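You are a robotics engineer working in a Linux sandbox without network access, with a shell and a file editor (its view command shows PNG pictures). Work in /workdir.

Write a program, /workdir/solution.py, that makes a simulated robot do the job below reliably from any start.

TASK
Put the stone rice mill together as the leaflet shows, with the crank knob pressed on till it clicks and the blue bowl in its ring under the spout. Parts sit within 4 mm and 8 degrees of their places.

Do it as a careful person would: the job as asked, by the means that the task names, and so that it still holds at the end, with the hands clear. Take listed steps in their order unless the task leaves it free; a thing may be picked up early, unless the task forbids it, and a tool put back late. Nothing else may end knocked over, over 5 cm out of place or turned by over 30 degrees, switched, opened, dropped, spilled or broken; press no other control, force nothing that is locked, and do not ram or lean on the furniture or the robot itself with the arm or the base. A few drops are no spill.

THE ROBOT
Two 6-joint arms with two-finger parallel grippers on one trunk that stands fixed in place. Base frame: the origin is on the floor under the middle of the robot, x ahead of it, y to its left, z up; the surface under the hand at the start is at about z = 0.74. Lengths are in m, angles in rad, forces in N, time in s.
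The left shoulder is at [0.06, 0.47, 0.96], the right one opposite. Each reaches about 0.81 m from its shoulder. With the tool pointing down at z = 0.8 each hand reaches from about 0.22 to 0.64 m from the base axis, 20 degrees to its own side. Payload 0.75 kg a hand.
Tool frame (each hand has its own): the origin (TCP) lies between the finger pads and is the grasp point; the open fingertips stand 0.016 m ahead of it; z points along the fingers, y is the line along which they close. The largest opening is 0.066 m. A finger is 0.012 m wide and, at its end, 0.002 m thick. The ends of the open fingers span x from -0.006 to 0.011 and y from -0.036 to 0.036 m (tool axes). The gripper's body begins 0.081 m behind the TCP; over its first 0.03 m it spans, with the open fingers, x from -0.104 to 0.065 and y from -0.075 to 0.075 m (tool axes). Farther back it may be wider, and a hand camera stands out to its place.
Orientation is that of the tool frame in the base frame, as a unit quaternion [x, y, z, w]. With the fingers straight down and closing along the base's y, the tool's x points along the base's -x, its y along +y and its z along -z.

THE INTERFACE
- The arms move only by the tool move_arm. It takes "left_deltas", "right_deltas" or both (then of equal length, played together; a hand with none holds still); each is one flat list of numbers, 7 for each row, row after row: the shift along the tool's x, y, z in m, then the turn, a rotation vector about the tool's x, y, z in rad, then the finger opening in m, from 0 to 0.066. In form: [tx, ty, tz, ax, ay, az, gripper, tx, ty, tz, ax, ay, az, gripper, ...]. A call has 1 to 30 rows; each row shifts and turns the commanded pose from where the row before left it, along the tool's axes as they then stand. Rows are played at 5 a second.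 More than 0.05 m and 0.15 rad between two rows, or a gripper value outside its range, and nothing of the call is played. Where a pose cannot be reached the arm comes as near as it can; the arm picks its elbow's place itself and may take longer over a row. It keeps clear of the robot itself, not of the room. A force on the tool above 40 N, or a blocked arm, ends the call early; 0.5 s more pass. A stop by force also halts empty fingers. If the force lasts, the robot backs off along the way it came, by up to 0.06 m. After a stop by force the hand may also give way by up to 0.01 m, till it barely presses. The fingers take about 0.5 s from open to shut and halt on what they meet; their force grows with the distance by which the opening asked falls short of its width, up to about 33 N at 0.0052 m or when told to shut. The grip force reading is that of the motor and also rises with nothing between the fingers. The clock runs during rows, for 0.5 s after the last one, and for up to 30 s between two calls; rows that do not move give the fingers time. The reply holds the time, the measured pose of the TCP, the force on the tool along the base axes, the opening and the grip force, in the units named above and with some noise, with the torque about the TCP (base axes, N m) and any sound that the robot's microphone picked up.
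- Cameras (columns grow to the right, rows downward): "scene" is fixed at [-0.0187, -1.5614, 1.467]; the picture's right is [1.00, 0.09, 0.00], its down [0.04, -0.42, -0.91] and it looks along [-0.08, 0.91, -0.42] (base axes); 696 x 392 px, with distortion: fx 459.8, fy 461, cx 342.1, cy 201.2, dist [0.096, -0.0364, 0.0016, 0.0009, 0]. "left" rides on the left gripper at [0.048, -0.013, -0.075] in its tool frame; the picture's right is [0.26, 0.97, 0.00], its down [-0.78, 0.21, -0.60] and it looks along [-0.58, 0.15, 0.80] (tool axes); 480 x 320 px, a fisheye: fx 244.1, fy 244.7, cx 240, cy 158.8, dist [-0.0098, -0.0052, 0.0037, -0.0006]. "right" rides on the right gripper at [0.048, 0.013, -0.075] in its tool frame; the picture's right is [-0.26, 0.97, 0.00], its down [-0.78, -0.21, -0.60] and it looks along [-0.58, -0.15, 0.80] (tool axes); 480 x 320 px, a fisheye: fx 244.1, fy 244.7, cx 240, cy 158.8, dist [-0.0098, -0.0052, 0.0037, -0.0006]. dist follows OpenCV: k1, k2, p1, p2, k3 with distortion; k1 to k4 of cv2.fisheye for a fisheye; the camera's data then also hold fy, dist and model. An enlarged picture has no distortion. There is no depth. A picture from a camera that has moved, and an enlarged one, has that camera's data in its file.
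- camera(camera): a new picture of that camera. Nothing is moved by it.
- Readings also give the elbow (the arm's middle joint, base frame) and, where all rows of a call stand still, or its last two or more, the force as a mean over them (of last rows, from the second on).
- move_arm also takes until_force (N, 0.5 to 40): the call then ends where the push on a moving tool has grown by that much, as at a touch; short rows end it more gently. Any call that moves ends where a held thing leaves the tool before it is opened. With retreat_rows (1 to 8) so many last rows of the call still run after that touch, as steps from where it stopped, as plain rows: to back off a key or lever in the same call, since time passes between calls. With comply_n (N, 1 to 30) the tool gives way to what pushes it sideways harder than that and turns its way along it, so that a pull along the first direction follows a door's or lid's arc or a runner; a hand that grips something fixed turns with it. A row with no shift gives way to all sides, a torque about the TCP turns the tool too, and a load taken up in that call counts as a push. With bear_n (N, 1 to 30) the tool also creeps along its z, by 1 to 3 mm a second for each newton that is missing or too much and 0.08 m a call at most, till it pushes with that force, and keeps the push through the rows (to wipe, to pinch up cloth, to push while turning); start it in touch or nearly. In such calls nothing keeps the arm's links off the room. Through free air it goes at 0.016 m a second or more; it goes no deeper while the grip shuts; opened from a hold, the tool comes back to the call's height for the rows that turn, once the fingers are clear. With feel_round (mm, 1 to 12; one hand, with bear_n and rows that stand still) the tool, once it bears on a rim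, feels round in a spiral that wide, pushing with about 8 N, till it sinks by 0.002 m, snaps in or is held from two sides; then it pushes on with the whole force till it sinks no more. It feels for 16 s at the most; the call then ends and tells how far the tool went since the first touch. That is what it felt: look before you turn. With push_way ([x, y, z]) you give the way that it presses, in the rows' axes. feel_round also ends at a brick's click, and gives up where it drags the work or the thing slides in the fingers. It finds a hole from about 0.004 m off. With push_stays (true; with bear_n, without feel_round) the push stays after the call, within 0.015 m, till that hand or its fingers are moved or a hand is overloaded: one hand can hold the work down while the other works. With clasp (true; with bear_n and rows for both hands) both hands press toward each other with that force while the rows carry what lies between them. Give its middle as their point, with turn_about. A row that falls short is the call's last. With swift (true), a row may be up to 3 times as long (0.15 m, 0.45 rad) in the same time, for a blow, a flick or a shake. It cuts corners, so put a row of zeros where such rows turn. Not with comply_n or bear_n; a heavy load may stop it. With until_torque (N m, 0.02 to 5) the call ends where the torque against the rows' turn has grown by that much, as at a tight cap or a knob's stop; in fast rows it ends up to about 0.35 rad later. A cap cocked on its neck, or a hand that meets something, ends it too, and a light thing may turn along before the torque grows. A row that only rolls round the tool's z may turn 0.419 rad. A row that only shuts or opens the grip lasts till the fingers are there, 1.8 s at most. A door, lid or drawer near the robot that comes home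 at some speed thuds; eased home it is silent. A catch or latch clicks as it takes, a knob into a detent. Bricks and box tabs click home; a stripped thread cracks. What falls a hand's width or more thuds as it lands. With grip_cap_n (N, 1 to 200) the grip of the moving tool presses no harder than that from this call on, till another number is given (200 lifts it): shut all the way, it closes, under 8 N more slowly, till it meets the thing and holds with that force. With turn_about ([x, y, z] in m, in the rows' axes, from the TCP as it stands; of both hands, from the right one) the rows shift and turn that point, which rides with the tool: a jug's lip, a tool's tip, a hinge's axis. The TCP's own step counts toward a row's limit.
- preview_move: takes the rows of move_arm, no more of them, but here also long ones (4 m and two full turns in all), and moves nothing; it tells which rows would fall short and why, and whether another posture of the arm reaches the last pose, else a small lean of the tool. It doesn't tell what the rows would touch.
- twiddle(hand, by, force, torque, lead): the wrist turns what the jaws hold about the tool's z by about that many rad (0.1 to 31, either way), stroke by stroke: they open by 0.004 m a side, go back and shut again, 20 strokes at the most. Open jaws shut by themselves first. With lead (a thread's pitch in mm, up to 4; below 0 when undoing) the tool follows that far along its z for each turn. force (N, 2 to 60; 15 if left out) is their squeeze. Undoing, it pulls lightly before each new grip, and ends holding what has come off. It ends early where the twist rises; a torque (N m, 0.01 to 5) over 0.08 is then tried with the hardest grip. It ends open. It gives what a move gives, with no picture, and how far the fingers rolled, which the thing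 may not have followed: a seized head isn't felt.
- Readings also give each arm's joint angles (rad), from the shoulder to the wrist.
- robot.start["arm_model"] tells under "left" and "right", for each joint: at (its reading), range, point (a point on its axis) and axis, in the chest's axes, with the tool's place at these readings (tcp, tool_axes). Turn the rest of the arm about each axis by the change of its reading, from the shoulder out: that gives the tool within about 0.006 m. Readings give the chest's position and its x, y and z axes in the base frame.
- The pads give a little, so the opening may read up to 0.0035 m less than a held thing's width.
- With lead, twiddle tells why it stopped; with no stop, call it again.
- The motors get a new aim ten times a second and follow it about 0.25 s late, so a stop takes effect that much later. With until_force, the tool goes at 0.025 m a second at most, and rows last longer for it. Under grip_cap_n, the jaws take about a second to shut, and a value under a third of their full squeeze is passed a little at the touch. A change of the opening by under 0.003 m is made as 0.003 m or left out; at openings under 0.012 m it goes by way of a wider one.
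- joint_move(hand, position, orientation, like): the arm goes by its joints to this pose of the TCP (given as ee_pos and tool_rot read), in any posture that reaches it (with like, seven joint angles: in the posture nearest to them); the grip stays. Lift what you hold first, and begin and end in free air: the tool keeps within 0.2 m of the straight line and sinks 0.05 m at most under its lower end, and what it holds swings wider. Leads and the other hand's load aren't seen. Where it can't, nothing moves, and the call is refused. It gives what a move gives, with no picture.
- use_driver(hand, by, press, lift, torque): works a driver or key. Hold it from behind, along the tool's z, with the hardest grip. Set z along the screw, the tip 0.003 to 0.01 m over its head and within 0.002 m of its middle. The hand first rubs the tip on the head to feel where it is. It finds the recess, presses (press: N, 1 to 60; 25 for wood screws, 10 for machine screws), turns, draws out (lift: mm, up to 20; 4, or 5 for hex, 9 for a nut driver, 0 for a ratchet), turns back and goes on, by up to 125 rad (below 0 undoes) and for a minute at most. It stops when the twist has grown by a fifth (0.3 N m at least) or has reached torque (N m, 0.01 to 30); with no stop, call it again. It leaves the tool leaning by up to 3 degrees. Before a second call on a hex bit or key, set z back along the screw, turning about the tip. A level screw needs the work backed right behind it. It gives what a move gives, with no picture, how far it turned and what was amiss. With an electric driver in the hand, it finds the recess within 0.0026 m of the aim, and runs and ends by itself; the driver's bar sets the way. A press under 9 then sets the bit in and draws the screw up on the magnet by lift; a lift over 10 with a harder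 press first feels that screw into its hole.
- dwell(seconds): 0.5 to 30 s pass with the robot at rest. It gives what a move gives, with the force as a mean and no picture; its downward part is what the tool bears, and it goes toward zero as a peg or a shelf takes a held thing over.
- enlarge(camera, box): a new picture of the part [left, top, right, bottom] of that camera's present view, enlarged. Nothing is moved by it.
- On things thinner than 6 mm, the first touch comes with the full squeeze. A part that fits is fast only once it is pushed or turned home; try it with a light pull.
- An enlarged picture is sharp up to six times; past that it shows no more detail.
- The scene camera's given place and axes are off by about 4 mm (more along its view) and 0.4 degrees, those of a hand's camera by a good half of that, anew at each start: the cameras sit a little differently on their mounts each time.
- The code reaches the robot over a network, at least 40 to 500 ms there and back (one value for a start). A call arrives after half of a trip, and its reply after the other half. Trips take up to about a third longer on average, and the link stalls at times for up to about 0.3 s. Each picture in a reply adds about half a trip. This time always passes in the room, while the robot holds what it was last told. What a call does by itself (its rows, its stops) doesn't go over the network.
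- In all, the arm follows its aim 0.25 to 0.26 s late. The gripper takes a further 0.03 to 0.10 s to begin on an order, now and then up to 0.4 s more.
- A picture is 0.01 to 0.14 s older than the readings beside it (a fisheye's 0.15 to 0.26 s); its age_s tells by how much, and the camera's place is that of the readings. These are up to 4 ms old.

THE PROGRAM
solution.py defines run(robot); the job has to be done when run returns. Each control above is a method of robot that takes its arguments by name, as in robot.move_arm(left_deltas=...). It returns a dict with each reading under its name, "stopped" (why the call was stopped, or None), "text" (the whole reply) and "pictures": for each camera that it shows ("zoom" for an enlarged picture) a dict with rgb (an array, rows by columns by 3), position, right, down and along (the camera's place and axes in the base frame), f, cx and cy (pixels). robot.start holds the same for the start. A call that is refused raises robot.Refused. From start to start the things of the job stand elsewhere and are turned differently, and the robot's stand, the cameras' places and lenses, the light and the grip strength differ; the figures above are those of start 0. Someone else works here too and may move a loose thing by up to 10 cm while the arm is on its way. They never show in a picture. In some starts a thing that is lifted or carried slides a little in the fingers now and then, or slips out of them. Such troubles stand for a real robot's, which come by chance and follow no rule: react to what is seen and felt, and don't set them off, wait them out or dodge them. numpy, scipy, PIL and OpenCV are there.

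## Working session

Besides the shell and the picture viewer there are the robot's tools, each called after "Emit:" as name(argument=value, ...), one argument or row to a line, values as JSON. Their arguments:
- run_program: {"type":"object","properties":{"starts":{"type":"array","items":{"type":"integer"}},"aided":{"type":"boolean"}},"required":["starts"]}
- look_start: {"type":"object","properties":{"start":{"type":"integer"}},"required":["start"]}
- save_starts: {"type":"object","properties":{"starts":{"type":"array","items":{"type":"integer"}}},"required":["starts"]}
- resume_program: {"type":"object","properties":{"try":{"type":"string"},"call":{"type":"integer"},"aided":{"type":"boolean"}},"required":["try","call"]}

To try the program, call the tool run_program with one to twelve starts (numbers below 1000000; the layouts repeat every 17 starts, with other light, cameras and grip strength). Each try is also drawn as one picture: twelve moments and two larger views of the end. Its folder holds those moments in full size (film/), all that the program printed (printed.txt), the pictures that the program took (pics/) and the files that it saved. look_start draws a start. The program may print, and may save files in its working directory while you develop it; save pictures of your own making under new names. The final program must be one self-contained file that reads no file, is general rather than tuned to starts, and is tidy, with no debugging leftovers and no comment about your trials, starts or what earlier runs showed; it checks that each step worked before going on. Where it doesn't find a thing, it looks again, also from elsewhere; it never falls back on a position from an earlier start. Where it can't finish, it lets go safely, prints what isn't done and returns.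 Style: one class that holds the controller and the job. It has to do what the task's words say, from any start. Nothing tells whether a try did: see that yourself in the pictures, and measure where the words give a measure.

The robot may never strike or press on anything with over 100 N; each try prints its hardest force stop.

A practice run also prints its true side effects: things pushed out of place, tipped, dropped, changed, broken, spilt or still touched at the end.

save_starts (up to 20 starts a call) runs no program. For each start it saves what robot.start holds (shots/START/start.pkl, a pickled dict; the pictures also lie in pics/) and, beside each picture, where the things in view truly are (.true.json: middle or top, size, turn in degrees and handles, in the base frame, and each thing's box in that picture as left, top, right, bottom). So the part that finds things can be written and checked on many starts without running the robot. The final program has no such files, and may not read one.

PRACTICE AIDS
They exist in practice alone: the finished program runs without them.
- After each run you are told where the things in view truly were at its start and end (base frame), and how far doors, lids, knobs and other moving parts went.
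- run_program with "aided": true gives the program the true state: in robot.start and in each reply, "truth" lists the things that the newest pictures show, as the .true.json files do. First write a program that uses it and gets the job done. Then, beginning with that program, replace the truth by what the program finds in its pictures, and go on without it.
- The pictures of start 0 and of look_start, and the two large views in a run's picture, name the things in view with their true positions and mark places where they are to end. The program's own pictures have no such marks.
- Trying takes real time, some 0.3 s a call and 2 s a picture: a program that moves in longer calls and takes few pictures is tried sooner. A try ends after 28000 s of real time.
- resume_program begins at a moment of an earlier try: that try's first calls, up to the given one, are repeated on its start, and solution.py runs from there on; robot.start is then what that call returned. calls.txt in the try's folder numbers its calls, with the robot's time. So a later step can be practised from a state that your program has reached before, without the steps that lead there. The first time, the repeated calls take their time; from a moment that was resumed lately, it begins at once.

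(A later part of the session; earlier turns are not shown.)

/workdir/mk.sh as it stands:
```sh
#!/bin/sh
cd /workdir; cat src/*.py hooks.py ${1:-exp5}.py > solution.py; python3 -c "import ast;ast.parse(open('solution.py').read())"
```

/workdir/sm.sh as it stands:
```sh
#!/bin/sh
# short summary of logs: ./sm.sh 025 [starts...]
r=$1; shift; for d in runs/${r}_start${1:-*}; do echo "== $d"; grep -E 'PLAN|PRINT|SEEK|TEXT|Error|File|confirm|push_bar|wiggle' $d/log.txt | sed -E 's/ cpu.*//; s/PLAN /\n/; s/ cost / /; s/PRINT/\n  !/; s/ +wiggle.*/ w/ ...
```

```bash
cd /workdir; cat hooks.py; cat ed.py; cat fv.py; cat st.py
```

```text
# ======================= DEV HOOKS =======================
import pickle, time as _time, traceback, os
_log=open('log.txt','w')
def LOG(*a):
    with np.printoptions(precision=2,suppress=True,linewidth=200): _log.write(' '.join(map(str,a))+'\n');_log.flush()
def pack(v):
    d=dict(vars(v));d['image']=cv2.imencode('.jpg',np.clip(v.image-12+.5,0,255).astype(np.uint8),[cv2.IMWRITE_JPEG_QUALITY,97,cv2.IMWRITE_JPEG_SAMPLING_FACTOR,cv2.IMWRITE_JPEG_SAMPLING_FACTOR_444])[1];d['directions']={};d['colours']=None;return d
DEV=Record(views=[],calls=0,steps=[],depth=0,fits=[],m=None)
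class Spy:
    def __init__(s,r): s.r=r;s.start=r.start;s.Refused=r.Refused
    def __getattr__(s,n):
        def call(**k):
            DEV.calls+=1
            out=getattr(s.r,n)(**k)
            if out.get('stopped'): LOG('  STOP',out['stopped'])
            for line in out.get('text','').split('\n'):
                if any(w in line.lower() for w in('sound','click','snap','thud','heard','short','cannot','could not')): LOG('  TEXT',line[:200])
            if 'truth' in out: DEV.truth=out['truth']
            return out
        return call
def lite(b): return Record(name=getattr(b,'name','mill'),pose=b.pose,match=getattr(b,'match',0),seen=getattr(b,'seen',0))
def snapshot(m,tag):
    d={k:v for k,v in vars(m).items() if k not in('robot','lens','readings') and not callable(v)}
    d['parts']={n:{k:getattr(p,k) for k in('pose','score','in_hand','seated')} for n,p in m.parts.items()};d['held']={h:p and p.name for h,p in m.held.items()}
    for k in('table','mill','board','leaflet'): d[k]=d[k].pose
    d['lens']={h:{**{k:l[k] for k in('cx','cy','f')},'rgb':np.zeros((320,480,0))} for h,l in m.lens.items()};d['readings']={k:v for k,v in m.readings.items() if k not in('pictures','truth')}
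    pickle.dump(d,open('state_%03d.pkl'%DEV.calls,'wb'));LOG('SNAP',DEV.calls,tag)
def restore(robot,d,calls):
    m=MillAssembler.__new__(MillAssembler);vars(m).update(d);m.robot=robot;DEV.calls=calls
    m.parts={p.name:p for p in leaflet_parts()}
    for n,p in m.parts.items(): vars(p).update(d['parts'][n])
    m.held={h:m.parts.get(n) for h,n in d['held'].items()}
    m.table=Record(shape=[block((150,1000),(-1000,1000),(-40,0))],pose=d['table']);m.mill=Record(shape=MILL,pose=d['mill']);m.board=Record(shape=BOARD,pose=d['board']);m.leaflet=Record(shape=LEAFLET,pose=d['leaflet'])
    return m
def trace(name,before=None,after=None):
    f=getattr(MillAssembler,name)
    def g(m,*a,**k):
        if before: before(m,*a,**k)
        t=_time.process_time()
        try: r=f(m,*a,**k)
        except RuntimeError as e:
            if not hasattr(e,'told'): e.told=1;LOG('  RAISE',name,e)
            raise
        DEV.cpu=_time.process_time()-t
        if after: after(m,r,*a,**k)
        return r
    setattr(MillAssembler,name,g)
def pstr(p): return '%s %.2f %s t%.0f y%.0f'%(p.name,p.score,(middle_of(p)*1e3).round(1),np.arccos(np.clip(p.pose[2,2],-1,1))/DEG,heading(p.pose[:3,2 if abs(p.pose[2,2])<.7 else 0])/DEG) if p.pose is not None else p.name+' none'
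def tstr(T): return '%.0f%s'%(np.arccos(-T[2,2])/DEG,'^' if T[2,0]>.02 else '')
def a_look(m,v,*a): v.call=DEV.calls;DEV.views.append(pack(v))
def a_step(m,r,h,w,adv=0,*a,**k):
    e=m.miss(h,w)
    DEV.steps.append(dict(call=DEV.calls,hand=h,want=w,tool=m.tool(h),aim=m.aimed(h),t=m.readings['time'],force=m.readings[h+'_ft_force'],held=m.held[h] and m.held[h].name))
    R=spin(Z,-heading(origin(w)-SHOULDER[h]));g=gap(m.tool(h),m.aimed(h))
    LOG('    s%d err'%DEV.calls,(rotate(R,e[3:])*1e3).round(1),(rotate(R,e[:3])/DEG).round(1),'aim',(rotate(R,g[3:])*1e3).round(1),'F',rotate(R,np.array(m.readings[h+'_ft_force'])).round(0))
_fit=fit
def fit(loose,views,*a,**k):
    _fit(loose,views,*a,**k);DEV.fit=([lite(b) for b,_ in loose],[v.call for v in views if hasattr(v,'call')])
def b_load(m,h,*a): DEV.ih=m.held[h].in_hand
def a_load(m,r,h,views,*tg):
    p=m.held[h];DEV.fits.append(([lite(b) for b in(p,*r)],[v.call for v in views]));g=gap(DEV.ih,p.in_hand)
    LOG('  load#%d c%d %s %.2f slid'%(len(DEV.fits)-1,DEV.calls,p.name,p.match),(g[3:]*1e3).round(1),(g[:3]/DEG).round(1),'tilt %.1f'%(np.arccos(min(1,p.pose[2,2]))/DEG),*[x for t in r for x in('| tgt %.2f/%d'%(t.match,t.seen),((apply(t.pose,p.mouth)-apply(t.source.pose,p.mouth))*1e3).round(1),'rel',((origin(p.pose)-apply(t.pose,p.mouth))*1e3).round(1))],'cpu %.1f'%DEV.cpu)
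def a_refresh(m,r,h,p): DEV.fits.append(([lite(p)],[DEV.views[-1]['call']]));LOG('  refresh#%d'%(len(DEV.fits)-1),pstr(p),'cpu %.1f'%DEV.cpu)
_identify=identify
def identify(part,view,*a):
    t=_time.process_time();b=_identify(part,view,*a)
    if b.score>0: DEV.fits.append(([lite(b)],[view.call]));LOG('    identify#%d'%(len(DEV.fits)-1),pstr(b),'cpu %.1f'%(_time.process_time()-t))
    return b
trace('look',None,a_look);trace('steer',None,a_step);trace('sight_load',b_load,a_load);trace('refresh',None,a_refresh)
trace('calibrate',None,lambda m,r:LOG('calibrated',DEV.calls,origin(m.mill.pose)*1e3,heading(m.mill.pose[:3,0])/DEG,'cpu %.0f'%DEV.cpu))
trace('find_board',None,lambda m,r:LOG('board',DEV.calls,origin(m.board.pose)*1e3,heading(m.board.pose[:3,0])/DEG,'cpu %.0f'%DEV.cpu))
trace('scan',lambda m,h,t,s:LOG('  scan',DEV.calls,h,t));trace('survey',lambda m:DEV.__setattr__('sc',[p for p in m.parts.values() if p.score<1]),lambda m,r:DEV.sc and LOG('surveyed',DEV.calls,'cpu %.0f'%DEV.cpu,*['\n   '+pstr(p) for p in DEV.sc]))
trace('review',lambda m:snapshot(m,''));trace('seek',lambda m,p,x:LOG('  SEEK',p.name,x));trace('plan',None,lambda m,r,p:LOG('PLAN',p.name,r.take.hand,'cost %.1f'%r.cost,tstr(r.take.tool),'drag' if r.place.dragged else 'seat' if r.place.seat else origin(r.place.poses[0]),'t=%.0f cpu %.1f'%(m.readings['time'],DEV.cpu)))
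trace('set_fingers',None,lambda m,r,h,o:LOG('  fingers',DEV.calls,'%.1f -> %.1f  %.0fN'%(o*1e3,m.width(h)*1e3,m.readings[h+'_finger_force'])))
trace('press',lambda m,*a:LOG('    press'),lambda m,r,*a:LOG('  pressed c%d to %.1f'%(DEV.calls,r*1e3)));trace('wiggle',lambda m,h,r:LOG('  wiggle %.1f'%(r*1e3)))
trace('approach',None,lambda m,r,h,g,*a,**k:LOG('  approached c%d'%DEV.calls,(m.miss(h,g)[3:]*1e3).round(1)))
trace('insert',lambda m,h,o,l:DEV.__setattr__('hand',h) or LOG(' insert',DEV.calls,tstr(o.tool),joints(h,o.tool)));trace('set_down',lambda m,h,o:LOG(' set_down',DEV.calls,tstr(o.tool)))
trace('watch',None,lambda m,r,h,t:LOG('  watch',len(r),'%.2f'%norm(origin(m.camera_on(other(h),m.tool(other(h))))-t)))
for n in('travel','check_grip','sight_seat','pick'): trace(n)
def dump(): pickle.dump(dict(views=DEV.views,steps=DEV.steps,fits=DEV.fits),open('data.pkl','wb'))

def fake_survey(m):
    T={};exec(open('/workdir/truth_dev.py').read(),T);tr={t['name']:t for t in T['TRUTH'][int(os.getcwd().split('start')[-1].split('/')[0])%17]}
    N={'peg':'pivot peg','bush':'bronze bush','stone':'top stone','pin':'crank pin','grip':'crank grip','knob':'crank knob','hopper':'rice hopper','bowl':'small blue bowl'}
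    t=tr['mill base'];G=m.mill.pose@inverse(shift([*t['centre'][:2],0.752])@spin(Z,t['yaw']*DEG)@shift([-0.0575,0,0]))
    b=tr['mill board'];board=Record(shape=BOARD,pose=shift([*b['centre'][:2],.752])@spin(Z,b['yaw']*DEG));m.board.pose=m.leaflet.pose=G@board.pose
    for n,p in m.parts.items():
        t=tr[N[n]];tilt=t['tilt'] if t['tilt']>5 else 0;rest=min(p.rests,key=lambda r:abs(np.arccos(r[2,2])/DEG-tilt))
        c=np.array(t['centre']);c[2]=.752 if supported(c*[1,1,0]+.752*Z,[board]) else .74
        if n=='hopper' and tilt: t=dict(t,yaw=-90)
        p.pose=G@shift(c)@spin(Z,(t['yaw']-90*(tilt>0))*DEG)@rest@shift([-0.0175*(n=='stone'),0,0]);p.score=1.0

trace('travel',None,lambda m,r,h,g:m.held[h] and LOG('  carried c%d'%DEV.calls,(gap(m.tool(h),g)[3:]*1e3).round(1),joints(h,m.tool(h))))
trace('push_bar',lambda m,a:LOG(' push_bar c%d %.1f'%(DEV.calls,a/DEG)),lambda m,r,a:LOG('  pushed by',r))
def a_stone(m,r,h,x): DEV.fits.append(DEV.fit);LOG('  stone#%d c%d left %.1f match %.2f'%(len(DEV.fits)-1,DEV.calls,r/DEG,DEV.fit[0][0].match))
trace('sight_stone',None,a_stone)

def a_play(m,r,h,poses):
    if m.load[h]<0: LOG('  bear c%d %.0f N z %.1f'%(DEV.calls,m.load[h],m.tool(h)[2,3]*1e3),(origin(m.tool(h))[:2]*1e3).round(1),np.array(m.readings[h+'_ft_force']),m.clicked)
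trace('play',None,a_play)

def print(*a): LOG('PRINT',*a)
def a_confirm(m,r,p,h): DEV.fits.append(DEV.fit);b,par=DEV.fit[0];LOG('  confirm#%d %s %.2f/%d %.2f'%(len(DEV.fits)-1,p.name,b.match,b.seen,par.match),((origin(b.pose)-origin(m.seat_pose(p,par)))*1e3).round(1))
trace('confirm',None,a_confirm)
_settle=settle
def settle(body,views,others,reach):
    _settle(body,views,others,reach)
    if reach==8*MM: DEV.fits.append(DEV.fit);LOG('    review#%d'%(len(DEV.fits)-1),pstr(body))
# helper for editing src files
class F:
    def __init__(s,p): s.p='/workdir/'+p;s.t=open(s.p).read()
    def rep(s,a,b,n=1):
        assert s.t.count(a)>=1,('missing',a);assert n!=1 or s.t.count(a)==1,('many',a);s.t=s.t.replace(a,b);return s
    def cut(s,a,b,new):
        assert s.t.count(a)==1,('count',s.t.count(a),a);i=s.t.index(a);j=s.t.index(b,i) if b else len(s.t);s.t=s.t[:i]+new+s.t[j:];return s
    def save(s): open(s.p,'w').write(s.t)
A,B,C,D,E,J=(F('src/'+n) for n in('a_geometry.py','b_shapes.py','c_vision.py','d_finding.py','e_planning.py','f_job.py'));H=F('hooks.py')
def save():
    for f in(A,B,C,D,E,J,H): f.save()
# python3 fv.py RUN id id ... [RUN id ...] : draws logged fits; vN = raw view of call N
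from dev import *
G=load('abcde');globals().update(G);ims=[];L=[];size=400;cols=4
for a in sys.argv[1:]:
    if '=' in a: exec(a);continue
    if 'start' in a: D=pickle.load(open('runs/%s/data.pkl'%a,'rb'));V={v['call']:v for v in D['views']};run=a[9:];continue
    bodies,calls=([],[int(a[1:])]) if a[0]=='v' else D['fits'][int(a)]
    B=[Record(shape=SHAPES.get(b.name,MILL),pose=b.pose) for b in bodies]
    for c in calls: ims.append(draw(G,unpack(V[c]),B,S=1.3,spacing=6,gamma=.6));L.append('%s #%s c%d'%(run,a,c))
montage(ims,'/tmp/a.png',min(cols,len(ims)),(size,size),L)
# python3 st.py RUN first last : joint-level view of logged steps
from dev import *
G=load('ab');globals().update(G)
D=pickle.load(open('runs/%s/data.pkl'%sys.argv[1],'rb'))
for s in D['steps']:
    if int(sys.argv[2])<=s['call']<=int(sys.argv[3]):
        h=s['hand'];q=joints(h,s['tool']);print(s['call'],'z want %.1f tool %.1f aim %.1f'%(s['want'][2,3]*1e3,s['tool'][2,3]*1e3,s['aim'][2,3]*1e3),'q',(q*1e3).round().astype(int),'aim-q',((joints(h,s['aim'])-q)*1e3).round().astype(int))
```

```bash
cd /workdir; rm -f resume.txt; ./mk.sh
```

```text
(no output)
```

Emit:
run_program(
  starts=[0,3,8,12],
)

```text
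start 0: the program ran to its end; ended at 1033 s after 699 calls; force stops 0; side effects: mill crank on the floor; picture: runs/028_start0/film.png
truly, at the start (base frame, m): mill base middle [0.482, -0.097, 0.808], turned -89.0 degrees; pivot peg middle [0.476, -0.524, 0.748], turned -7.0 degrees; bronze bush middle [0.401, -0.327, 0.761], turned -45.0 degrees; top stone middle [0.43, 0.173, 0.782], turned 87.0 degrees; crank pin middle [0.274, -0.318, 0.797], turned 160.0 degrees; crank grip middle [0.323, 0.091, 0.779], turned -126.0 degrees; rice hopper middle [0.516, -0.376, 0.785], turned 49.0 degrees; small blue bowl middle [0.304, -0.102, 0.773], turned -178.0 degrees; crank knob middle [0.311, 0.319, 0.762], turned 133.0 degrees; mill board middle [0.441, -0.071, 0.753], turned -89.0 degrees
truly, at the end (base frame, m): mill base middle [0.482, -0.098, 0.808], turned -89.0 degrees; pivot peg middle [0.481, -0.04, 0.863], turned 148.0 degrees; bronze bush middle [0.482, -0.04, 0.873], turned -104.0 degrees; top stone middle [0.481, -0.023, 0.894], turned 93.0 degrees; crank pin middle [-0.029, -0.609, 0.01], turned 170.0 degrees; crank grip middle [0.323, 0.091, 0.779], turned -126.0 degrees; rice hopper middle [0.516, -0.376, 0.785], turned 49.0 degrees; small blue bowl middle [0.304, -0.102, 0.773], turned -178.0 degrees; crank knob middle [0.311, 0.319, 0.762], turned 133.0 degrees

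start 3: the program ran to its end; ended at 1570 s after 1177 calls; force stops 1, the hardest at 40 N; side effects: mill crank on the floor; mill grip on the floor; mill knob on the floor; picture: runs/028_start3/film.png
truly, at the start (base frame, m): mill base middle [0.534, -0.09, 0.808], turned -92.0 degrees; pivot peg middle [0.491, -0.275, 0.775], turned -26.0 degrees; bronze bush middle [0.401, -0.402, 0.761], turned -110.0 degrees; top stone middle [0.499, 0.164, 0.782], turned -11.0 degrees; crank pin middle [0.429, -0.295, 0.797], turned -77.0 degrees; crank grip middle [0.351, 0.154, 0.779], turned 26.0 degrees; rice hopper middle [0.578, -0.344, 0.785], turned -124.0 degrees; small blue bowl middle [0.342, -0.172, 0.773], turned -121.0 degrees; crank knob middle [0.332, 0.227, 0.762], turned -29.0 degrees; mill board middle [0.495, -0.061, 0.753], turned -92.0 degrees
truly, at the end (base frame, m): mill base middle [0.535, -0.09, 0.808], turned -92.0 degrees; bronze bush middle [0.538, -0.032, 0.873], turned 74.0 degrees; top stone middle [0.539, -0.015, 0.894], turned 91.0 degrees; crank pin middle [0.16, 0.189, 0.013], turned -122.0 degrees; crank grip middle [0.153, 0.193, 0.013], turned -178.0 degrees; rice hopper middle [0.579, -0.344, 0.785], turned -124.0 degrees; small blue bowl middle [0.343, -0.172, 0.773], turned -121.0 degrees; crank knob middle [0.12, 0.213, 0.013], turned 60.0 degrees

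start 8: the program ran to its end; ended at 1688 s after 1333 calls; force stops 2, the hardest at 40 N; side effects: none; picture: runs/028_start8/film.png
truly, at the start (base frame, m): mill base middle [0.541, -0.149, 0.808], turned -90.0 degrees; pivot peg middle [0.544, -0.527, 0.775], turned -76.0 degrees; bronze bush middle [0.511, -0.342, 0.761], turned 60.0 degrees; top stone middle [0.503, 0.164, 0.782], turned 101.0 degrees; crank pin middle [0.331, -0.367, 0.797], turned 113.0 degrees; crank grip middle [0.354, -0.029, 0.779], turned -155.0 degrees; rice hopper middle [0.645, -0.484, 0.785], turned 20.0 degrees; small blue bowl middle [0.326, -0.27, 0.773], turned 89.0 degrees; crank knob middle [0.35, 0.22, 0.762], turned -59.0 degrees; mill board middle [0.501, -0.122, 0.753], turned -90.0 degrees
truly, at the end (base frame, m): mill base middle [0.541, -0.149, 0.808], turned -90.0 degrees; top stone middle [0.543, -0.073, 0.894], turned 92.0 degrees; crank pin middle [0.438, 0.106, 0.764], turned 134.0 degrees; crank grip middle [0.444, 0.111, 0.765], turned -46.0 degrees; rice hopper middle [0.645, -0.484, 0.785], turned 20.0 degrees; small blue bowl middle [0.326, -0.27, 0.773], turned 89.0 degrees; crank knob middle [0.398, 0.154, 0.762], turned -61.0 degrees

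start 12: the program ran to its end; ended at 3640 s after 2792 calls; force stops 0; side effects: none; picture: runs/028_start12/film.png
truly, at the start (base frame, m): mill base middle [0.544, -0.107, 0.808], turned -90.0 degrees; pivot peg middle [0.521, -0.371, 0.775], turned 101.0 degrees; bronze bush middle [0.394, -0.113, 0.761], turned 50.0 degrees; top stone middle [0.579, 0.213, 0.782], turned -34.0 degrees; crank pin middle [0.327, -0.363, 0.797], turned 124.0 degrees; crank grip middle [0.424, 0.116, 0.779], turned 86.0 degrees; rice hopper middle [0.677, -0.343, 0.785], turned 106.0 degrees; small blue bowl middle [0.353, -0.25, 0.773], turned 126.0 degrees; crank knob middle [0.437, 0.241, 0.762], turned 150.0 degrees; mill board middle [0.504, -0.079, 0.753], turned -90.0 degrees
truly, at the end (base frame, m): mill base middle [0.545, -0.107, 0.808], turned -90.0 degrees; bronze bush middle [0.54, -0.025, 0.873], turned -134.0 degrees; top stone middle [0.527, 0.003, 0.899], turned 116.0 degrees; crank pin middle [0.428, 0.195, 0.765], turned -26.0 degrees; crank grip middle [0.425, 0.188, 0.765], turned 155.0 degrees; rice hopper middle [0.677, -0.343, 0.785], turned 106.0 degrees; small blue bowl middle [0.404, -0.28, 0.773], turned 130.0 degrees; crank knob middle [0.408, 0.152, 0.765], turned 156.0 degrees
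```

```bash
cd /workdir; ./sm.sh 028 | cut -c1-200 | head -150
```

```text
== runs/028_start0
peg right 5.7 35^ seat t=81 w ok#10 0.91/58 0.70 [ 2.3 -2.4 -0.9]
bush right 2.8 15 seat t=160 w w w w w w w w ok#20 0.89/43 0.90 [ 1.8 -2. -1.3]
stone left 3.2 30 seat t=254 ok#29 0.80/97 0.78 [ 1.9 -0.2 -0.2] push c231 -34.3
pin right 2.9 40 seat t=375 w w w
 ! Trying again: the pin did not go in. w w w w w w w w w
 ! Trying again: the pin did not go in. w w w w
 ! Trying again: the pin did not go in. heard: thud, thud
pin right 2.9 40 seat t=593 SEEK pin [ 0.27 -0.31 0.8 ]
 ! Trouble: the pin was not found.
 ! Trouble: the pin was not found.
 ! Trouble: the pin was not found.
 ! Trouble: the pin was not found.
 ! Trouble: the pin was not found.
 ! Not done: fitting the pin, fitting the grip, fitting the knob, pressing the knob till it clicks, fitting the hopper, fitting the bowl, checking the turn of the stone.
== runs/028_start12
peg right 2.8 25 seat t=80 w w w w w w ok#9 0.92/48 0.72 [ 0.7 -2. -0.8]
bush right 3.2 25 seat t=168 ok#18 0.91/47 0.85 [ 0.1 0.1 -0.2] SEEK bowl [ 0.35 -0.25 0.77]
stone left 6.9 10 [0.58 0.21 0.75] t=239
stone left 5.2 45 seat t=305
 ! Trying again: the left hand met something on its way. w w ok#33 0.89/103 0.79 [-0.5 -0.5 0.4] push c288 65.0 push c322 65.0
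 ! Trouble: the right arm was stopped: stopped in row 1 (right hand): the arm was blocked (hand on something outside); the commanded pose is now the measured one. push c330 65.0 RAISE push the stone d
 ! Trouble: the stone does not turn. push c360 60.0 push c396 -5.5 push c426 12.4 push c462 -20.1 push c487 31.1
pin right 3.5 0 [ 0.37 -0.13 0.75] t=652
pin left 2.3 35 seat t=706 w w ok#75 0.88/108 0.79 [-2.3 -2.7 2.1]
grip left 3.1 40 seat t=779 w w w w w w w w ok#81 0.91/99 0.91 [0.5 1.2 0.2]
knob left 3.9 40 seat t=883 heard: snap
 ! Trying again: the knob and its seat could not be lined up.
 ! Trying again: the knob and its seat could not be lined up.
 ! Trying again: the knob and its seat could not be lined up.
knob left 3.9 40 seat t=991 SEEK knob [0.44 0.24 0.76]
knob left 3.9 39^ seat t=1009
 ! Trying again: the knob and its seat could not be lined up.
 ! Trying again: the knob and its seat could not be lined up.
 ! Trying again: the knob and its seat could not be lined up.
knob left 3.9 39^ seat t=1091
 ! Trying again: the knob and its seat could not be lined up.
 ! Trying again: the knob and its seat could not be lined up. w w w
 ! Trying again: the knob did not go in.
knob left 3.9 39^ seat t=1218 SEEK knob [0.44 0.23 0.77]
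knob left 3.9 39^ seat t=1247
 ! Trying again: the knob and its seat could not be lined up.
 ! Trying again: the knob and its seat could not be lined up.
 ! Trying again: the knob and its seat could not be lined up.
knob left 3.9 39^ seat t=1325
 ! Trying again: the knob and its seat could not be lined up.
 ! Trying again: the knob and its seat could not be lined up.
 ! Trying again: the knob and its seat could not be lined up.
 ! Trouble: the knob does not get to its seat.
knob left 3.9 39^ seat t=1405
 ! Trying again: the knob and its seat could not be lined up.
 ! Trying again: the knob and its seat could not be lined up.
 ! Trying again: the knob and its seat could not be lined up.
knob left 3.9 39^ seat t=1480
 ! Trying again: the knob and its seat could not be lined up.
 ! Trying again: the knob and its seat could not be lined up.
 ! Trying again: the knob and its seat could not be lined up.
knob left 3.9 39^ seat t=1556
 ! Trying again: the knob and its seat could not be lined up.
 ! Trying again: the knob and its seat could not be lined up.
 ! Trying again: the knob and its seat could not be lined up.
knob left 3.9 39^ seat t=1630
 ! Trying again: the knob and its seat could not be lined up.
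 ! Trying again: the knob and its seat could not be lined up.
 ! Trying again: the knob and its seat could not be lined up.
knob left 3.9 39^ seat t=1706
 ! Trying again: the knob and its seat could not be lined up.
 ! Trying again: the knob and its seat could not be lined up.
 ! Trying again: the knob and its seat could not be lined up.
knob left 3.9 39^ seat t=1782
 ! Trying again: the knob and its seat could not be lined up.
 ! Trying again: the knob and its seat could not be lined up. w
 ! Trying again: the knob and its seat could not be lined up.
knob left 3.9 39^ seat t=1891
 ! Trying again: the knob and its seat could not be lined up.
 ! Trying again: the knob and its seat could not be lined up.
 ! Trying again: the knob and its seat could not be lined up.
 ! Trouble: the knob does not get to its seat.
knob left 3.9 39^ seat t=1967
 ! Trying again: the knob and its seat could not be lined up.
 ! Trying again: the knob and its seat could not be lined up.
 ! Trying again: the knob and its seat could not be lined up.
knob left 3.9 39^ seat t=2042
 ! Trying again: the knob and its seat could not be lined up.
 ! Trying again: the knob and its seat could not be lined up.
 ! Trying again: the knob and its seat could not be lined up.
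knob left 3.9 39^ seat t=2116
 ! Trying again: the knob and its seat could not be lined up.
 ! Trying again: the knob and its seat could not be lined up.
 ! Trying again: the knob and its seat could not be lined up.
knob left 3.9 39^ seat t=2191
 ! Trying again: the knob and its seat could not be lined up.
 ! Trying again: the knob and its seat could not be lined up.
 ! Trying again: the knob and its seat could not be lined up.
knob left 3.9 39^ seat t=2264
 ! Trying again: the knob and its seat could not be lined up.
 ! Trying again: the knob and its seat could not be lined up.
 ! Trying again: the knob and its seat could not be lined up.
knob left 3.9 39^ seat t=2340
 ! Trying again: the knob and its seat could not be lined up.
 ! Trying again: the knob and its seat could not be lined up.
 ! Trying again: the knob and its seat could not be lined up.
knob left 3.9 39^ seat t=2417
 ! Trying again: the knob and its seat could not be lined up.
 ! Trying again: the knob and its seat could not be lined up.
 ! Trying again: the knob and its seat could not be lined up.
 ! Trouble: the knob does not get to its seat.
knob left 3.9 39^ seat t=2496
 ! Trying again: the knob and its seat could not be lined up. w w w
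 ! Trying again: the knob and its seat could not be lined up.
 ! Trying again: the knob and its seat could not be lined up.
knob left 3.9 39^ seat t=2608
 ! Trying again: the knob and its seat could not be lined up.
 ! Trying again: the knob and its seat could not be lined up.
 ! Trying again: the knob and its seat could not be lined up.
knob left 3.9 39^ seat t=2686
 ! Trying again: the knob and its seat could not be lined up.
 ! Trying again: the knob and its seat could not be lined up.
 ! Trying again: the knob and its seat could not be lined up.
knob left 3.9 39^ seat t=2760
 ! Trying again: the knob and its seat could not be lined up.
 ! Trying again: the knob and its seat could not be lined up.
 ! Trying again: the knob and its seat could not be lined up.
knob left 3.9 39^ seat t=2838
 ! Trying again: the knob and its seat could not be lined up.
 ! Trying again: the knob and its seat could not be lined up.
 ! Trying again: the knob and its seat could not be lined up.
knob left 3.9 39^ seat t=2913
 ! Trying again: the knob and its seat could not be lined up.
 ! Trying again: the knob and its seat could not be lined up.
 ! Trying again: the knob and its seat could not be lined up.
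knob left 3.9 39^ seat t=2989
 ! Trying again: the knob and its seat could not be lined up.
 ! Trying again: the knob and its seat could not be lined up.
 ! Trying again: the knob and its seat could not be lined up.
 ! Trouble: the knob does not get to its seat.
knob left 3.9 39^ seat t=3068
 ! Trying again: the knob and its seat could not be lined up.
 ! Trying again: the knob and its seat could not be lined up.
 ! Trying again: the knob and its seat could not be lined up.
knob left 3.9 39^ seat t=3145
 ! Trying again: the knob and its seat could not be lined up.
 ! Trying again: the knob and its seat could not be lined up.
 ! Trying again: the knob did not go in.
knob left 3.9 39^ seat t=3262
 ! Trying again: the knob and its seat could not be lined up.
 ! Trying again: the knob and its seat could not be lined up.
 ! Trying again: the knob and its seat could not be lined up.
knob left 3.9 39^ seat t=3337
 ! Trying again: the knob and its seat could not be lined up.
```

View /workdir/runs/028_start0/film.png

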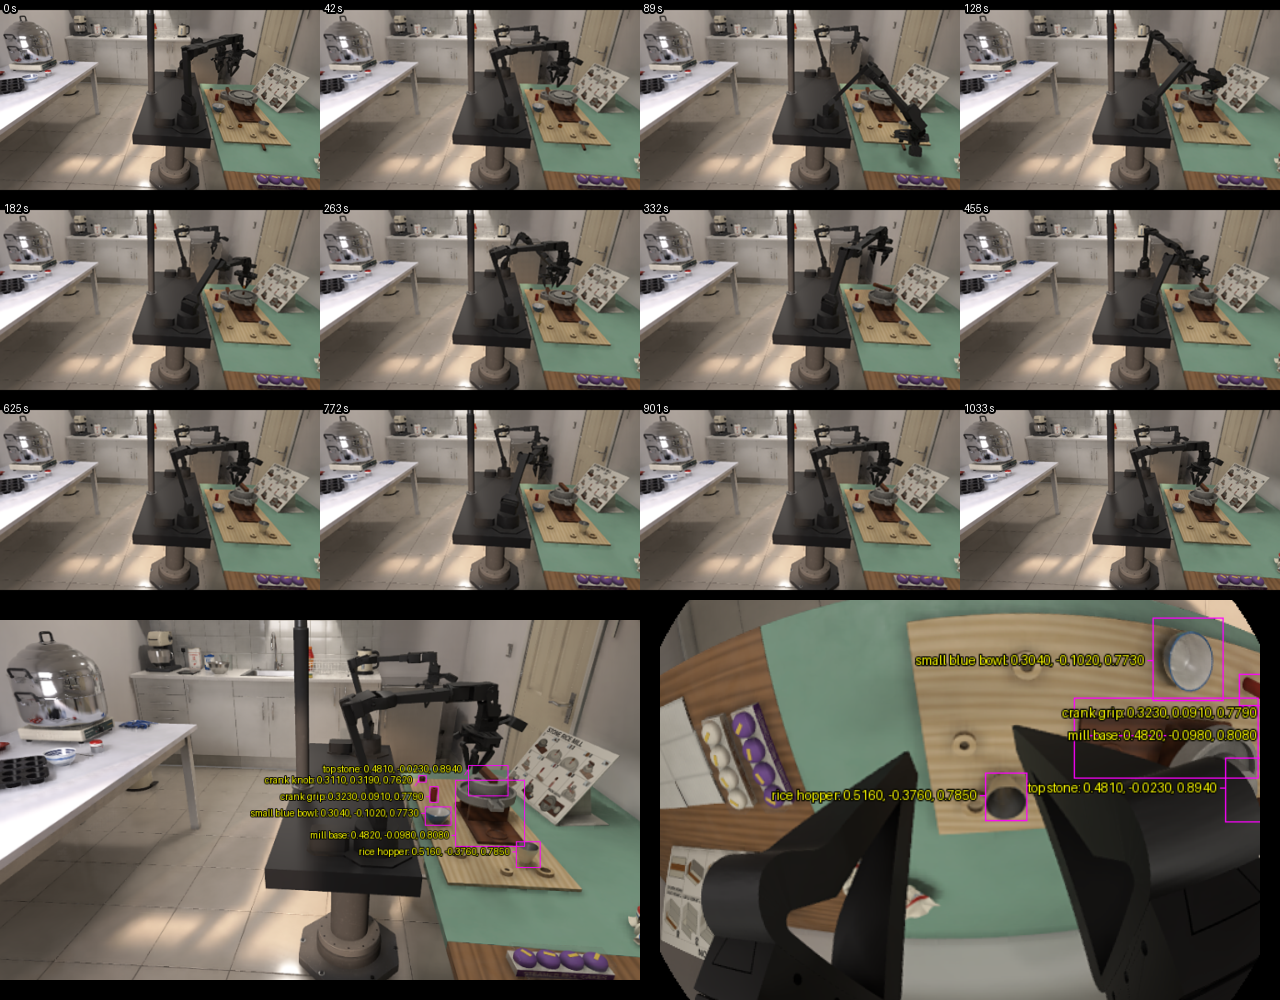

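```bash
cd /workdir; for s in 3 8; do ./sm.sh 028 $s | cut -c1-220 | head -24; done; grep -v '^    ' runs/028_start0/log.txt | sed -n '/PLAN stone/,/SEEK/p' | cut -c1-200
```

```text
== runs/028_start3
peg right 2.9 30 seat t=83 ok#9 0.85/41 0.66 [ 1.8 -2.3 -1.1]
bush right 3.4 30 seat t=162
 ! Trouble: the right arm was stopped: stopped in row 6 (right hand): the held thing left the tool; the commanded pose is now the measured one.
bush right 3.5 30 seat t=214 ok#26 0.86/44 0.82 [ 0.3 0. -0.3]
stone left 4.8 5 [0.36 0.03 0.75] t=294
stone right 2.9 30 seat t=369 ok#41 0.81/85 0.78 [ 0.7 -1.3 -0. ] push c319 44.7 RAISE push the stone does not turn
 ! Trouble: the stone does not turn. push c351 45.7 push c378 -25.1 push c405 11.5 push c427 -27.2 push c457 46.8 push c486 -21.9 push c510 9.4 push c537 -43.8
pin right 3.3 0 [ 0.36 -0.04 0.75] t=760
pin left 2.1 30 seat t=821 w w w w w w w w ok#89 0.88/109 0.81 [-2.6 -2.5 2.2]
grip left 2.8 40 seat t=921 w w w w w w w w ok#98 0.89/65 0.77 [ 0.5 1.8 -0.1]
knob left 3.7 35 seat t=1034 heard: snap
 ! Trying again: the knob and its seat could not be lined up.
 ! Trying again: the knob and its seat could not be lined up.
 ! Trying again: the knob and its seat could not be lined up.
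 ! Trying again: the left arm was stopped: stopped in row 1 (left hand): the force on the tool passed its limit at 40 N 
 ! Trouble: the knob could not be brought to its place. heard: thud, thud
 ! Trouble: the knob was not found.
 ! Trouble: the knob was not found.
 ! Trouble: the knob was not found.
 ! Trouble: the knob was not found.
 ! Not done: fitting the knob, pressing the knob till it clicks, fitting the hopper, fitting the bowl, checking the turn of the stone.
== runs/028_start8
peg right 2.3 15 seat t=74 w ok#11 0.90/58 0.70 [ 1.6 -2.6 -1. ]
bush right 2.8 15 seat t=136 w ok#22 0.88/41 0.90 [ 2.1 -1.9 -1.2]
stone left 6.2 25 [0.36 0.08 0.75] t=191
stone right 3.5 30 seat t=260 ok#40 0.80/73 0.84 [ 4.8 -2.7 -1.6] push c266 -65.0 push c302 -1.7
pin right 2.8 40 seat t=383 w w ok#59 0.89/108 0.79 [-3.3 2.9 1.9]
grip right 3.2 45 seat t=450 w w w w w w w w ok#68 0.89/73 0.65 [1.3 0.5 0.3]
knob left 4.5 45 seat t=544 w w w
 ! Trying again: the knob did not go in. w w w w w w
 ! Trying again: the knob did not go in.
 ! Trying again: the knob and its seat could not be lined up.
 ! Trying again: the left arm was stopped: stopped in row 1 (left hand): the force on the tool passed its limit at 40 N 
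 ! Trouble: the knob could not be brought to its place.
knob left 4.5 45 seat t=705 w w w w w w
 ! Trying again: the knob and its seat could not be lined up. heard: thud, thud
 ! Trying again: the knob and its seat could not be lined up.
 ! Trying again: the knob and its seat could not be lined up.
 ! Trying again: the left arm was stopped: stopped in row 1 (left hand): the force on the tool passed its limit at 40 N 
 ! Trouble: the knob could not be brought to its place.
knob left 4.5 45 seat t=833
 ! Trying again: the knob and its seat could not be lined up.
 ! Trying again: the knob and its seat could not be lined up.
 ! Trying again: the knob and its seat could not be lined up.
knob left 4.5 45 seat t=916 SEEK knob [0.36 0.22 0.76]
PLAN stone left cost 3.2 30 seat t=254 cpu 2.8
  refresh#25 stone 1.00 [428.6 160.  770.3] t0 y87 cpu 0.4
  approached c185 [-0.9 -0.9 -0.1]
  fingers 186 0.0 -> 25.7  33N
 insert 187 30 [-0.87  0.8   0.88 -0.04  0.95  0.09]
  carried c189 [  0.3  -2.3 -18.9] [-0.86  0.76  0.75 -0.05  1.09  0.09]
  watch 2 0.24
  load#26 c192 stone 0.75 slid [-1.   0.2 -0.1] [-0.1 -0.2 -0.1] tilt 1.5 | tgt 0.83/371 [-0.9  0.3  0.3] rel [ 2.5 -0.4 44.1] cpu 0.6
  approached c202 [ 1.2  1.9 -0.1]
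  load#27 c204 stone 0.75 slid [ 0.2 -0.   0.3] [-0.6  0.3  0.5] tilt 0.7 | tgt 0.74/325 [-0.9  0.8  0.7] rel [-1.4 -1.8 11.1] cpu 0.6
  approached c210 [-1.  -0.4  1.6]
  pressed c221 to -0.3
  load#28 c223 stone 0.76 slid [ 0.7  0.4 -0.2] [-0.2  0.7 -0.1] tilt 0.6 | tgt 0.71/387 [-0.6  0.5  0.6] rel [  2.3  -0.3 -18.3] cpu 0.3
  fingers 225 50.0 -> 49.7  0N
  confirm#29 stone 0.80/97 0.78 [ 1.9 -0.2 -0.2]
  stone#30 c231 left -34.3 match 0.85
 push_bar c231 -34.3
  approached c242 [1.6 1.1 0.8]
  stone#31 c253 left -7.2 match 0.77
  stone#32 c260 left -0.8 match 0.73
  stone#33 c263 left 1.0 match 0.67
  pushed by left
  stone#34 c266 left 0.1 match 0.78
SNAP 266 
PLAN pin right cost 2.9 40 seat t=375 cpu 0.0
  refresh#39 pin 1.00 [ 276.1 -316.6  797.5] t0 y115 cpu 0.1
  approached c288 [-0.5 -0.3  0.2]
  fingers 289 0.0 -> 10.3  33N
 insert 290 40 [ 0.91  0.72  0.99 -0.09  0.74  0.14]
  carried c291 [0.7 0.8 7. ] [ 0.91  0.72  0.81 -0.07  0.94  0.12]
  watch 2 0.25
  load#40 c294 pin 0.82 slid [-2.8 -0.8  4.4] [ 0.9 -3.6 -0.6] tilt 2.4 | tgt 0.73/143 [ 0.  -0.2  0.7] rel [ 2.3  1.  26.7] cpu 0.2
  approached c303 [-0.9  0.6  3.2]
  load#41 c305 pin 0.81 slid [ 0.5  0.3 -1.1] [-0.1  0.6  0.1] tilt 0.7 | tgt 0.79/156 [ 0.4 -0.2 -0.2] rel [-0.7 -1.9  9.9] cpu 0.3
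  approached c310 [-0.3 -0.4  2.1]
  pressed c312 to 18.9
  wiggle 2.0
  pressed c314 to 19.4
  wiggle 3.0
  pressed c316 to 18.9
  wiggle 4.0
  pressed c318 to 18.3
  load#42 c320 pin 0.87 slid [ 5.6  0.5 -7.4] [-0.4 10.8  0.4] tilt 9.2 | tgt 0.83/143 [ 0.9 -0.2 -0.5] rel [-4.1 -3.4 -1.6] cpu 0.2
  RAISE insert the pin did not go in
  load#43 c321 pin 0.83 slid [ 0.4  0.1 -0.1] [-0.1  0.7  0.1] tilt 9.9 cpu 0.0
PRINT Trying again: the pin did not go in.
 insert 322 40 [ 0.91  0.72  0.99 -0.09  0.74  0.14]
  carried c323 [-2.3 -0.2 24. ] [ 0.9   0.75  0.79 -0.07  0.95  0.12]
  watch 2 0.25
  load#44 c326 pin 0.84 slid [-1.6  0.   1.2] [-0.1 -3.2  0.1] tilt 8.2 | tgt 0.78/139 [ 0.3  0.2 -0.1] rel [-2.1 -5.  12.8] cpu 0.2
  approached c327 [1.2 0.4 0.1]
  load#45 c329 pin 0.84 slid [-0.1 -0.   0.3] [ 0.  0. -0.] tilt 6.7 | tgt 0.80/130 [0.  0.2 0.1] rel [-0.9 -0.7 11.6] cpu 0.2
  approached c336 [ 0.9 -0.6 -0.4]
  pressed c339 to 18.0
  wiggle 2.0
  pressed c341 to 18.6
  wiggle 3.0
  pressed c343 to 17.5
  wiggle 4.0
  pressed c346 to 14.8
  wiggle 2.0
  pressed c348 to 13.3
  wiggle 3.0
  pressed c351 to 10.4
  wiggle 2.0
  pressed c353 to 7.7
  wiggle 2.0
  pressed c355 to 5.6
  wiggle 2.0
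  pressed c357 to 3.1
  wiggle 2.0
  pressed c360 to 1.2
  load#46 c362 pin 0.86 slid [ 0.3  0.2 -0.2] [-0.2 -0.3  0.2] tilt 1.6 | tgt 0.75/168 [ 2.6  1.4 -1.4] rel [ -3.3  -2.4 -19.3] cpu 0.3
  RAISE insert the pin did not go in
  load#47 c363 pin 0.87 slid [0.1 0.1 0.4] [ 0.   0.1 -0. ] tilt 1.5 cpu 0.1
PRINT Trying again: the pin did not go in.
 insert 364 40 [ 0.91  0.72  0.99 -0.09  0.74  0.14]
  carried c365 [1.5 0.8 8.8] [ 0.91  0.71  0.82 -0.08  0.93  0.12]
  watch 2 0.25
  load#48 c368 pin 0.85 slid [-4.  -0.6  5.3] [ 0.2 -6.2 -0.2] tilt 0.5 | tgt 0.78/118 [-1.3 -0.2 -0.1] rel [ 1.3 -0.4 26.1] cpu 0.3
  approached c373 [-0.7  0.7  2.1]
  load#49 c375 pin 0.86 slid [ 0.  -0.  -0.8] [ 0.1 -0.  -0.1] tilt 0.7 | tgt 0.81/138 [-1.1 -0.1 -0.5] rel [-0.3 -1.6 10.6] cpu 0.2
  approached c381 [ 0.8 -0.5 -0.6]
  pressed c384 to 17.7
  wiggle 2.0
  pressed c386 to 12.0
  wiggle 2.0
  pressed c389 to 7.9
  wiggle 2.0
  pressed c393 to 4.3
  wiggle 2.0
  pressed c395 to 0.9
  load#50 c397 pin 0.86 slid [ 0.2  0.6 -1.3] [-0.2 -1.2  0.2] tilt 1.6 | tgt 0.72/169 [-1.  -0.3 -0.9] rel [ -2.2  -0.7 -19.9] cpu 0.2
  RAISE insert the pin did not go in
  load#51 c398 pin 0.84 slid [-0.1 -0.  -0.1] [ 0.  -0.2 -0. ] tilt 1.7 cpu 0.1
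PRINT Trying again: the pin did not go in.
 set_down 399 40
  carried c400 [ 5.4  0.4 -1.3] [ 0.15  0.15  2.4   0.8   1.02 -2.45]
  watch 2 0.25
  load#52 c403 pin 0.82 slid [-3.3 -0.5  3.7] [ 0.4 -5.4 -0.3] tilt 7.9 cpu 0.1
  approached c413 [-0.1  0.7  1.3]
  pressed c420 to -6.3
  fingers 422 35.8 -> 35.6  0N
  TEXT heard: thud, thud
SNAP 423 
PLAN pin right cost 2.9 40 seat t=593 cpu 0.0
  SEEK pin [ 0.27 -0.31  0.8 ]
```

```bash
cd /workdir; sed -n '/push_bar c319/,/push_bar c405/p' runs/028_start3/log.txt | cut -c1-150
```

```text
 push_bar c319 44.7
    s321 err [ -1.    0.8 -18.6] [-0.2 -0.3 -0.3] aim [2.8 2.8 7.5] F [-2.  0.  3.]
    s322 err [-0.5 -0.5 -9.4] [ 0.  -0.1 -0.2] aim [2.6 2.  9.9] F [7. 0. 4.]
    s323 err [-0.6 -0.8 -8.7] [-0.1 -0.   0.2] aim [2.2 1.5 8.4] F [-4.  0.  2.]
    s324 err [-0.5 -1.1 -6.8] [-0.1 -0.   0.2] aim [1.9 0.6 8.5] F [5. 1. 4.]
    s325 err [-0.4 -1.1 -6.3] [-0.1 -0.   0.2] aim [ 1.7 -0.1  7.5] F [5. 0. 4.]
    s326 err [-0.7 -0.4 -5.2] [0.1 0.1 0.1] aim [ 1.1 -0.2  7.1] F [ 4. -0.  4.]
    s327 err [ 0.   0.5 -3.2] [ 0.4 -0.1  0.1] aim [1.4 0.5 7.6] F [3. 1. 4.]
    s328 err [-0.2 -0.7 -2.8] [-0.  -0.1 -0. ] aim [ 1.1 -0.4  6.4] F [-3.  1.  3.]
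    s329 err [ 0.  -0.  -1.1] [-0.1  0.   0. ] aim [ 1.3 -0.2  6.6] F [5. 2. 5.]
    s330 err [-0.   0.  -0.8] [-0.1  0.   0. ] aim [ 1.2 -0.1  5.4] F [3. 1. 4.]
    s331 err [-0.2 -0.1 -0.1] [-0.   0.1 -0.1] aim [ 1.1 -0.3  4.6] F [2. 1. 4.]
  approached c331 [-0.  -0.2 -0.1]
    s332 err [0.8 0.  2.7] [-0.1  0.3 -0.3] aim [-1.4 -4.3  7.3] F [19.  1.  6.]
    s333 err [ 2.3  0.1 -0. ] [-0.1  0.4 -0.1] aim [-2.8 -8.3  7.2] F [19.  3.  7.]
    s334 err [ 3.4  0.6 -0.1] [0.1 0.  0. ] aim [ -3.2 -11.7   7. ] F [18.  3.  6.]
    s335 err [4.7 1.1 0.2] [0.2 0.  0.4] aim [ -2.3 -14.6   7.1] F [20.  4.  5.]
    s336 err [3.7 1.1 0.2] [-0.2 -0.4  1.2] aim [ -2.4 -17.7   7.4] F [17.  5.  6.]
    s337 err [4.1 2.5 0. ] [-0.1  0.2  1. ] aim [ -1.7 -19.7   7.4] F [17.  4.  6.]
    s338 err [ 3.1 -0.3 -0.2] [0.  0.3 1. ] aim [ -1.5 -24.7   7.3] F [19.  5.  5.]
    s339 err [ 3.1 -0.8  0.1] [ 0.1  0.2 -0.1] aim [ -1.4 -30.2   7.4] F [10.  6.  4.]
    s340 err [ 3.7 -0.1 -0.2] [-0.1 -0.4 -0.6] aim [ -0.8 -35.    7.2] F [5. 8. 4.]
    s341 err [ 3.  -0.7 -0.1] [-0.1 -0.3  0.1] aim [ -0.9 -40.6   7.1] F [2. 8. 6.]
    s342 err [ 2.4 -0.2 -0.2] [-0.3 -0.2 -0.1] aim [ -1.5 -45.6   6.9] F [ 2. 10.  6.]
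    s343 err [1.9 0.1 0.1] [-0.   0.1 -0.3] aim [ -2.4 -50.4   7. ] F [ 8. 10.  9.]
    s344 err [ 1.7 -0.1 -0. ] [-0.4  0.3 -0.3] aim [ -3.3 -55.4   6.9] F [10. 10.  9.]
    s345 err [ 1.8  0.9 -0.2] [-0.1  0.1 -0.6] aim [ -4.  -59.5   6.7] F [ 1. 12.  6.]
    s346 err [ 2.2  1.2 -0.1] [-0.1  0.1 -0.1] aim [ -4.2 -63.3   6.6] F [14. 13.  8.]
  RAISE push_bar the stone does not turn
PRINT Trouble: the stone does not turn.
  stone#43 c351 left 45.7 match 0.78
 push_bar c351 45.7
    s353 err [  0.7   0.9 -17.4] [-0.2 -0.5 -0.1] aim [5.5 3.6 8.6] F [-11.   0.  -0.]
    s354 err [ -2.1  -1.1 -15. ] [-0.2  0.5 -0. ] aim [3.2 2.3 4.8] F [ 1. -0.  4.]
    s355 err [ -1.4  -1.1 -10.2] [-0.1  0.4 -0.2] aim [2.4 1.5 4.6] F [4. 0. 6.]
    s356 err [-0.6  0.  -6.2] [ 0.3 -0.1 -0.2] aim [2.3 1.9 6. ] F [-6. -1.  2.]
    s357 err [-0.4 -0.3 -3.8] [ 0.4 -0.4 -0. ] aim [2.1 1.6 6.9] F [-6. -1.  2.]
    s358 err [-1.  -0.9 -1. ] [ 0.  -0.3  0.3] aim [1.3 0.8 8.2] F [5. 0. 3.]
    s359 err [-1.2 -1.1  0.4] [-0.1 -0.3  0.2] aim [ 0.4 -0.1  8.1] F [6. 0. 4.]
  approached c359 [-0.  -1.6  0.4]
    s360 err [ 0.5 -0.9  2. ] [-0.1  0.1 -0.1] aim [-1.6 -3.8 10. ] F [21.  2.  6.]
    s361 err [3.  0.1 0.1] [-0.   0.1 -0.6] aim [-2.5 -7.7 10. ] F [21.  2.  5.]
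    s362 err [4.6 0.5 0.1] [-0.   0.1  0.4] aim [ -2. -11.  10.] F [19.  4.  4.]
    s363 err [ 4.5  0.6 -0.2] [ 0. -0.  1.] aim [ -1.6 -14.3   9.8] F [18.  3.  5.]
    s364 err [3.7 1.  0.2] [-0.2  0.2  0.9] aim [ -1.8 -17.4  10.1] F [17.  4.  6.]
    s365 err [ 3.5  3.1 -0. ] [0.1 0.3 1.2] aim [ -1.8 -18.7  10.1] F [17.  5.  6.]
    s366 err [2.8 3.8 0.1] [-0.1 -0.1  1.8] aim [ -1.6 -19.6  10.3] F [16.  4.  4.]
    s367 err [1.9 6.5 0.3] [0.2 0.1 2. ] aim [ -1.8 -18.3  10.8] F [16.  4.  6.]
    s368 err [ 0.8  4.7 -0.2] [0.3 0.3 3. ] aim [ -1.8 -19.   11.1] F [15.  3.  6.]
    s369 err [ 1.1  8.5 -0.1] [-0.2  0.5  2.6] aim [ -0.9 -15.9  11.5] F [5. 4. 1.]
    s370 err [ 3.1  9.3 -0.7] [0.1 0.3 3.7] aim [  2.7 -11.7  11.5] F [-8.  3.  0.]
    s371 err [ 3.7  3.2 -0.8] [-0.   0.4  4.4] aim [ 5.2 -9.9 11.4] F [-21.   3.  -0.]
    s372 err [ 2.2  1.9 -1. ] [-0.3 -0.   1.9] aim [ 6.1 -9.1 10.5] F [-25.   3.   0.]
  stone#44 c373 left -5.1 match 0.72
  stone#45 c374 left -14.3 match 0.71
  stone#46 c375 left -24.0 match 0.68
  pushed by right
  stone#47 c378 left -25.1 match 0.70
 push_bar c378 -25.1
    s382 err [ -1.3   0.3 -22.6] [ 0.2  0.  -0.1] aim [1.9 0.7 3.5] F [ 1. -0.  4.]
    s383 err [ -0.4  -0.7 -12.8] [-0.1  0.1  0.2] aim [ 1.8 -0.1  4.5] F [1. 0. 4.]
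    s384 err [-0.  -0.6 -9.9] [-0.2  0.1  0.1] aim [ 1.9 -0.5  3.5] F [1. 1. 5.]
    s385 err [-0.3 -0.4 -6.1] [-0.   0.  -0.4] aim [ 1.7 -0.7  4.9] F [1. 1. 5.]
    s386 err [-0.6 -0.4 -4.7] [ 0.2  0.  -0.5] aim [ 1.2 -1.   4.7] F [ 0. -1.  4.]
    s387 err [ 0.8  0.5 -0.9] [ 0.2 -0.3 -0.1] aim [ 2.2 -0.4  7.1] F [4. 1. 3.]
    s388 err [ 1.1 -0.  -0.3] [-0.2 -0.3  0.2] aim [ 3.1 -0.6  6.1] F [4. 1. 4.]
  approached c388 [ 0.7 -0.8 -0.3]
    s389 err [ 0.6 -8.5  1.4] [-0.2 -0.3  0.1] aim [2.  0.4 7.6] F [2. 1. 4.]
    s390 err [  2.2 -12.   15.8] [-0.2 -0.8 -2. ] aim [ 3.9 -2.  23.6] F [19.  0. -2.]
    s391 err [  1.  -10.3   6.8] [-0.4 -0.6 -2.6] aim [ 5.  -2.7 27. ] F [11.  0. -3.]
    s392 err [-0.4 -9.5  3.5] [-0.2 -0.1 -2.6] aim [ 5.9 -2.6 29.3] F [ 8. -0. -5.]
    s393 err [-3.3 -6.7 -7.5] [ 0.1  1.2 -2.5] aim [ 4.5 -2.3 21.3] F [-5. -0. -4.]
    s394 err [-1.4 -0.9 -9.2] [-0.1  1.4 -2.1] aim [ 4.5 -0.4 12.4] F [-15.  -1.  -3.]
    s395 err [-1.8 -2.2 -4.2] [ 0.1  0.7 -0.5] aim [ 4.  -0.4  9.3] F [-17.  -1.  -2.]
    s396 err [-0.7 -1.3 -0.9] [ 0.1  0.4 -0.9] aim [ 4.1 -0.7  9.7] F [-17.  -2.  -2.]
    s397 err [ 0.1  0.3 -1.2] [-0.   0.2 -0.5] aim [4.7 0.5 8.8] F [-17.  -1.  -2.]
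    s398 err [-0.7 -0.2 -0.5] [ 0.1 -0.3  0.1] aim [4.5 1.3 8.6] F [-17.  -2.  -2.]
    s399 err [-1.2 -0.9  0.6] [ 0.1 -0.2 -0.2] aim [4.  1.2 9.3] F [-17.  -1.  -1.]
  stone#48 c400 left 11.3 match 0.83
  stone#49 c401 left 11.4 match 0.83
  stone#50 c402 left 11.5 match 0.83
  pushed by left
  stone#51 c405 left 11.5 match 0.88
 push_bar c405 11.5
```

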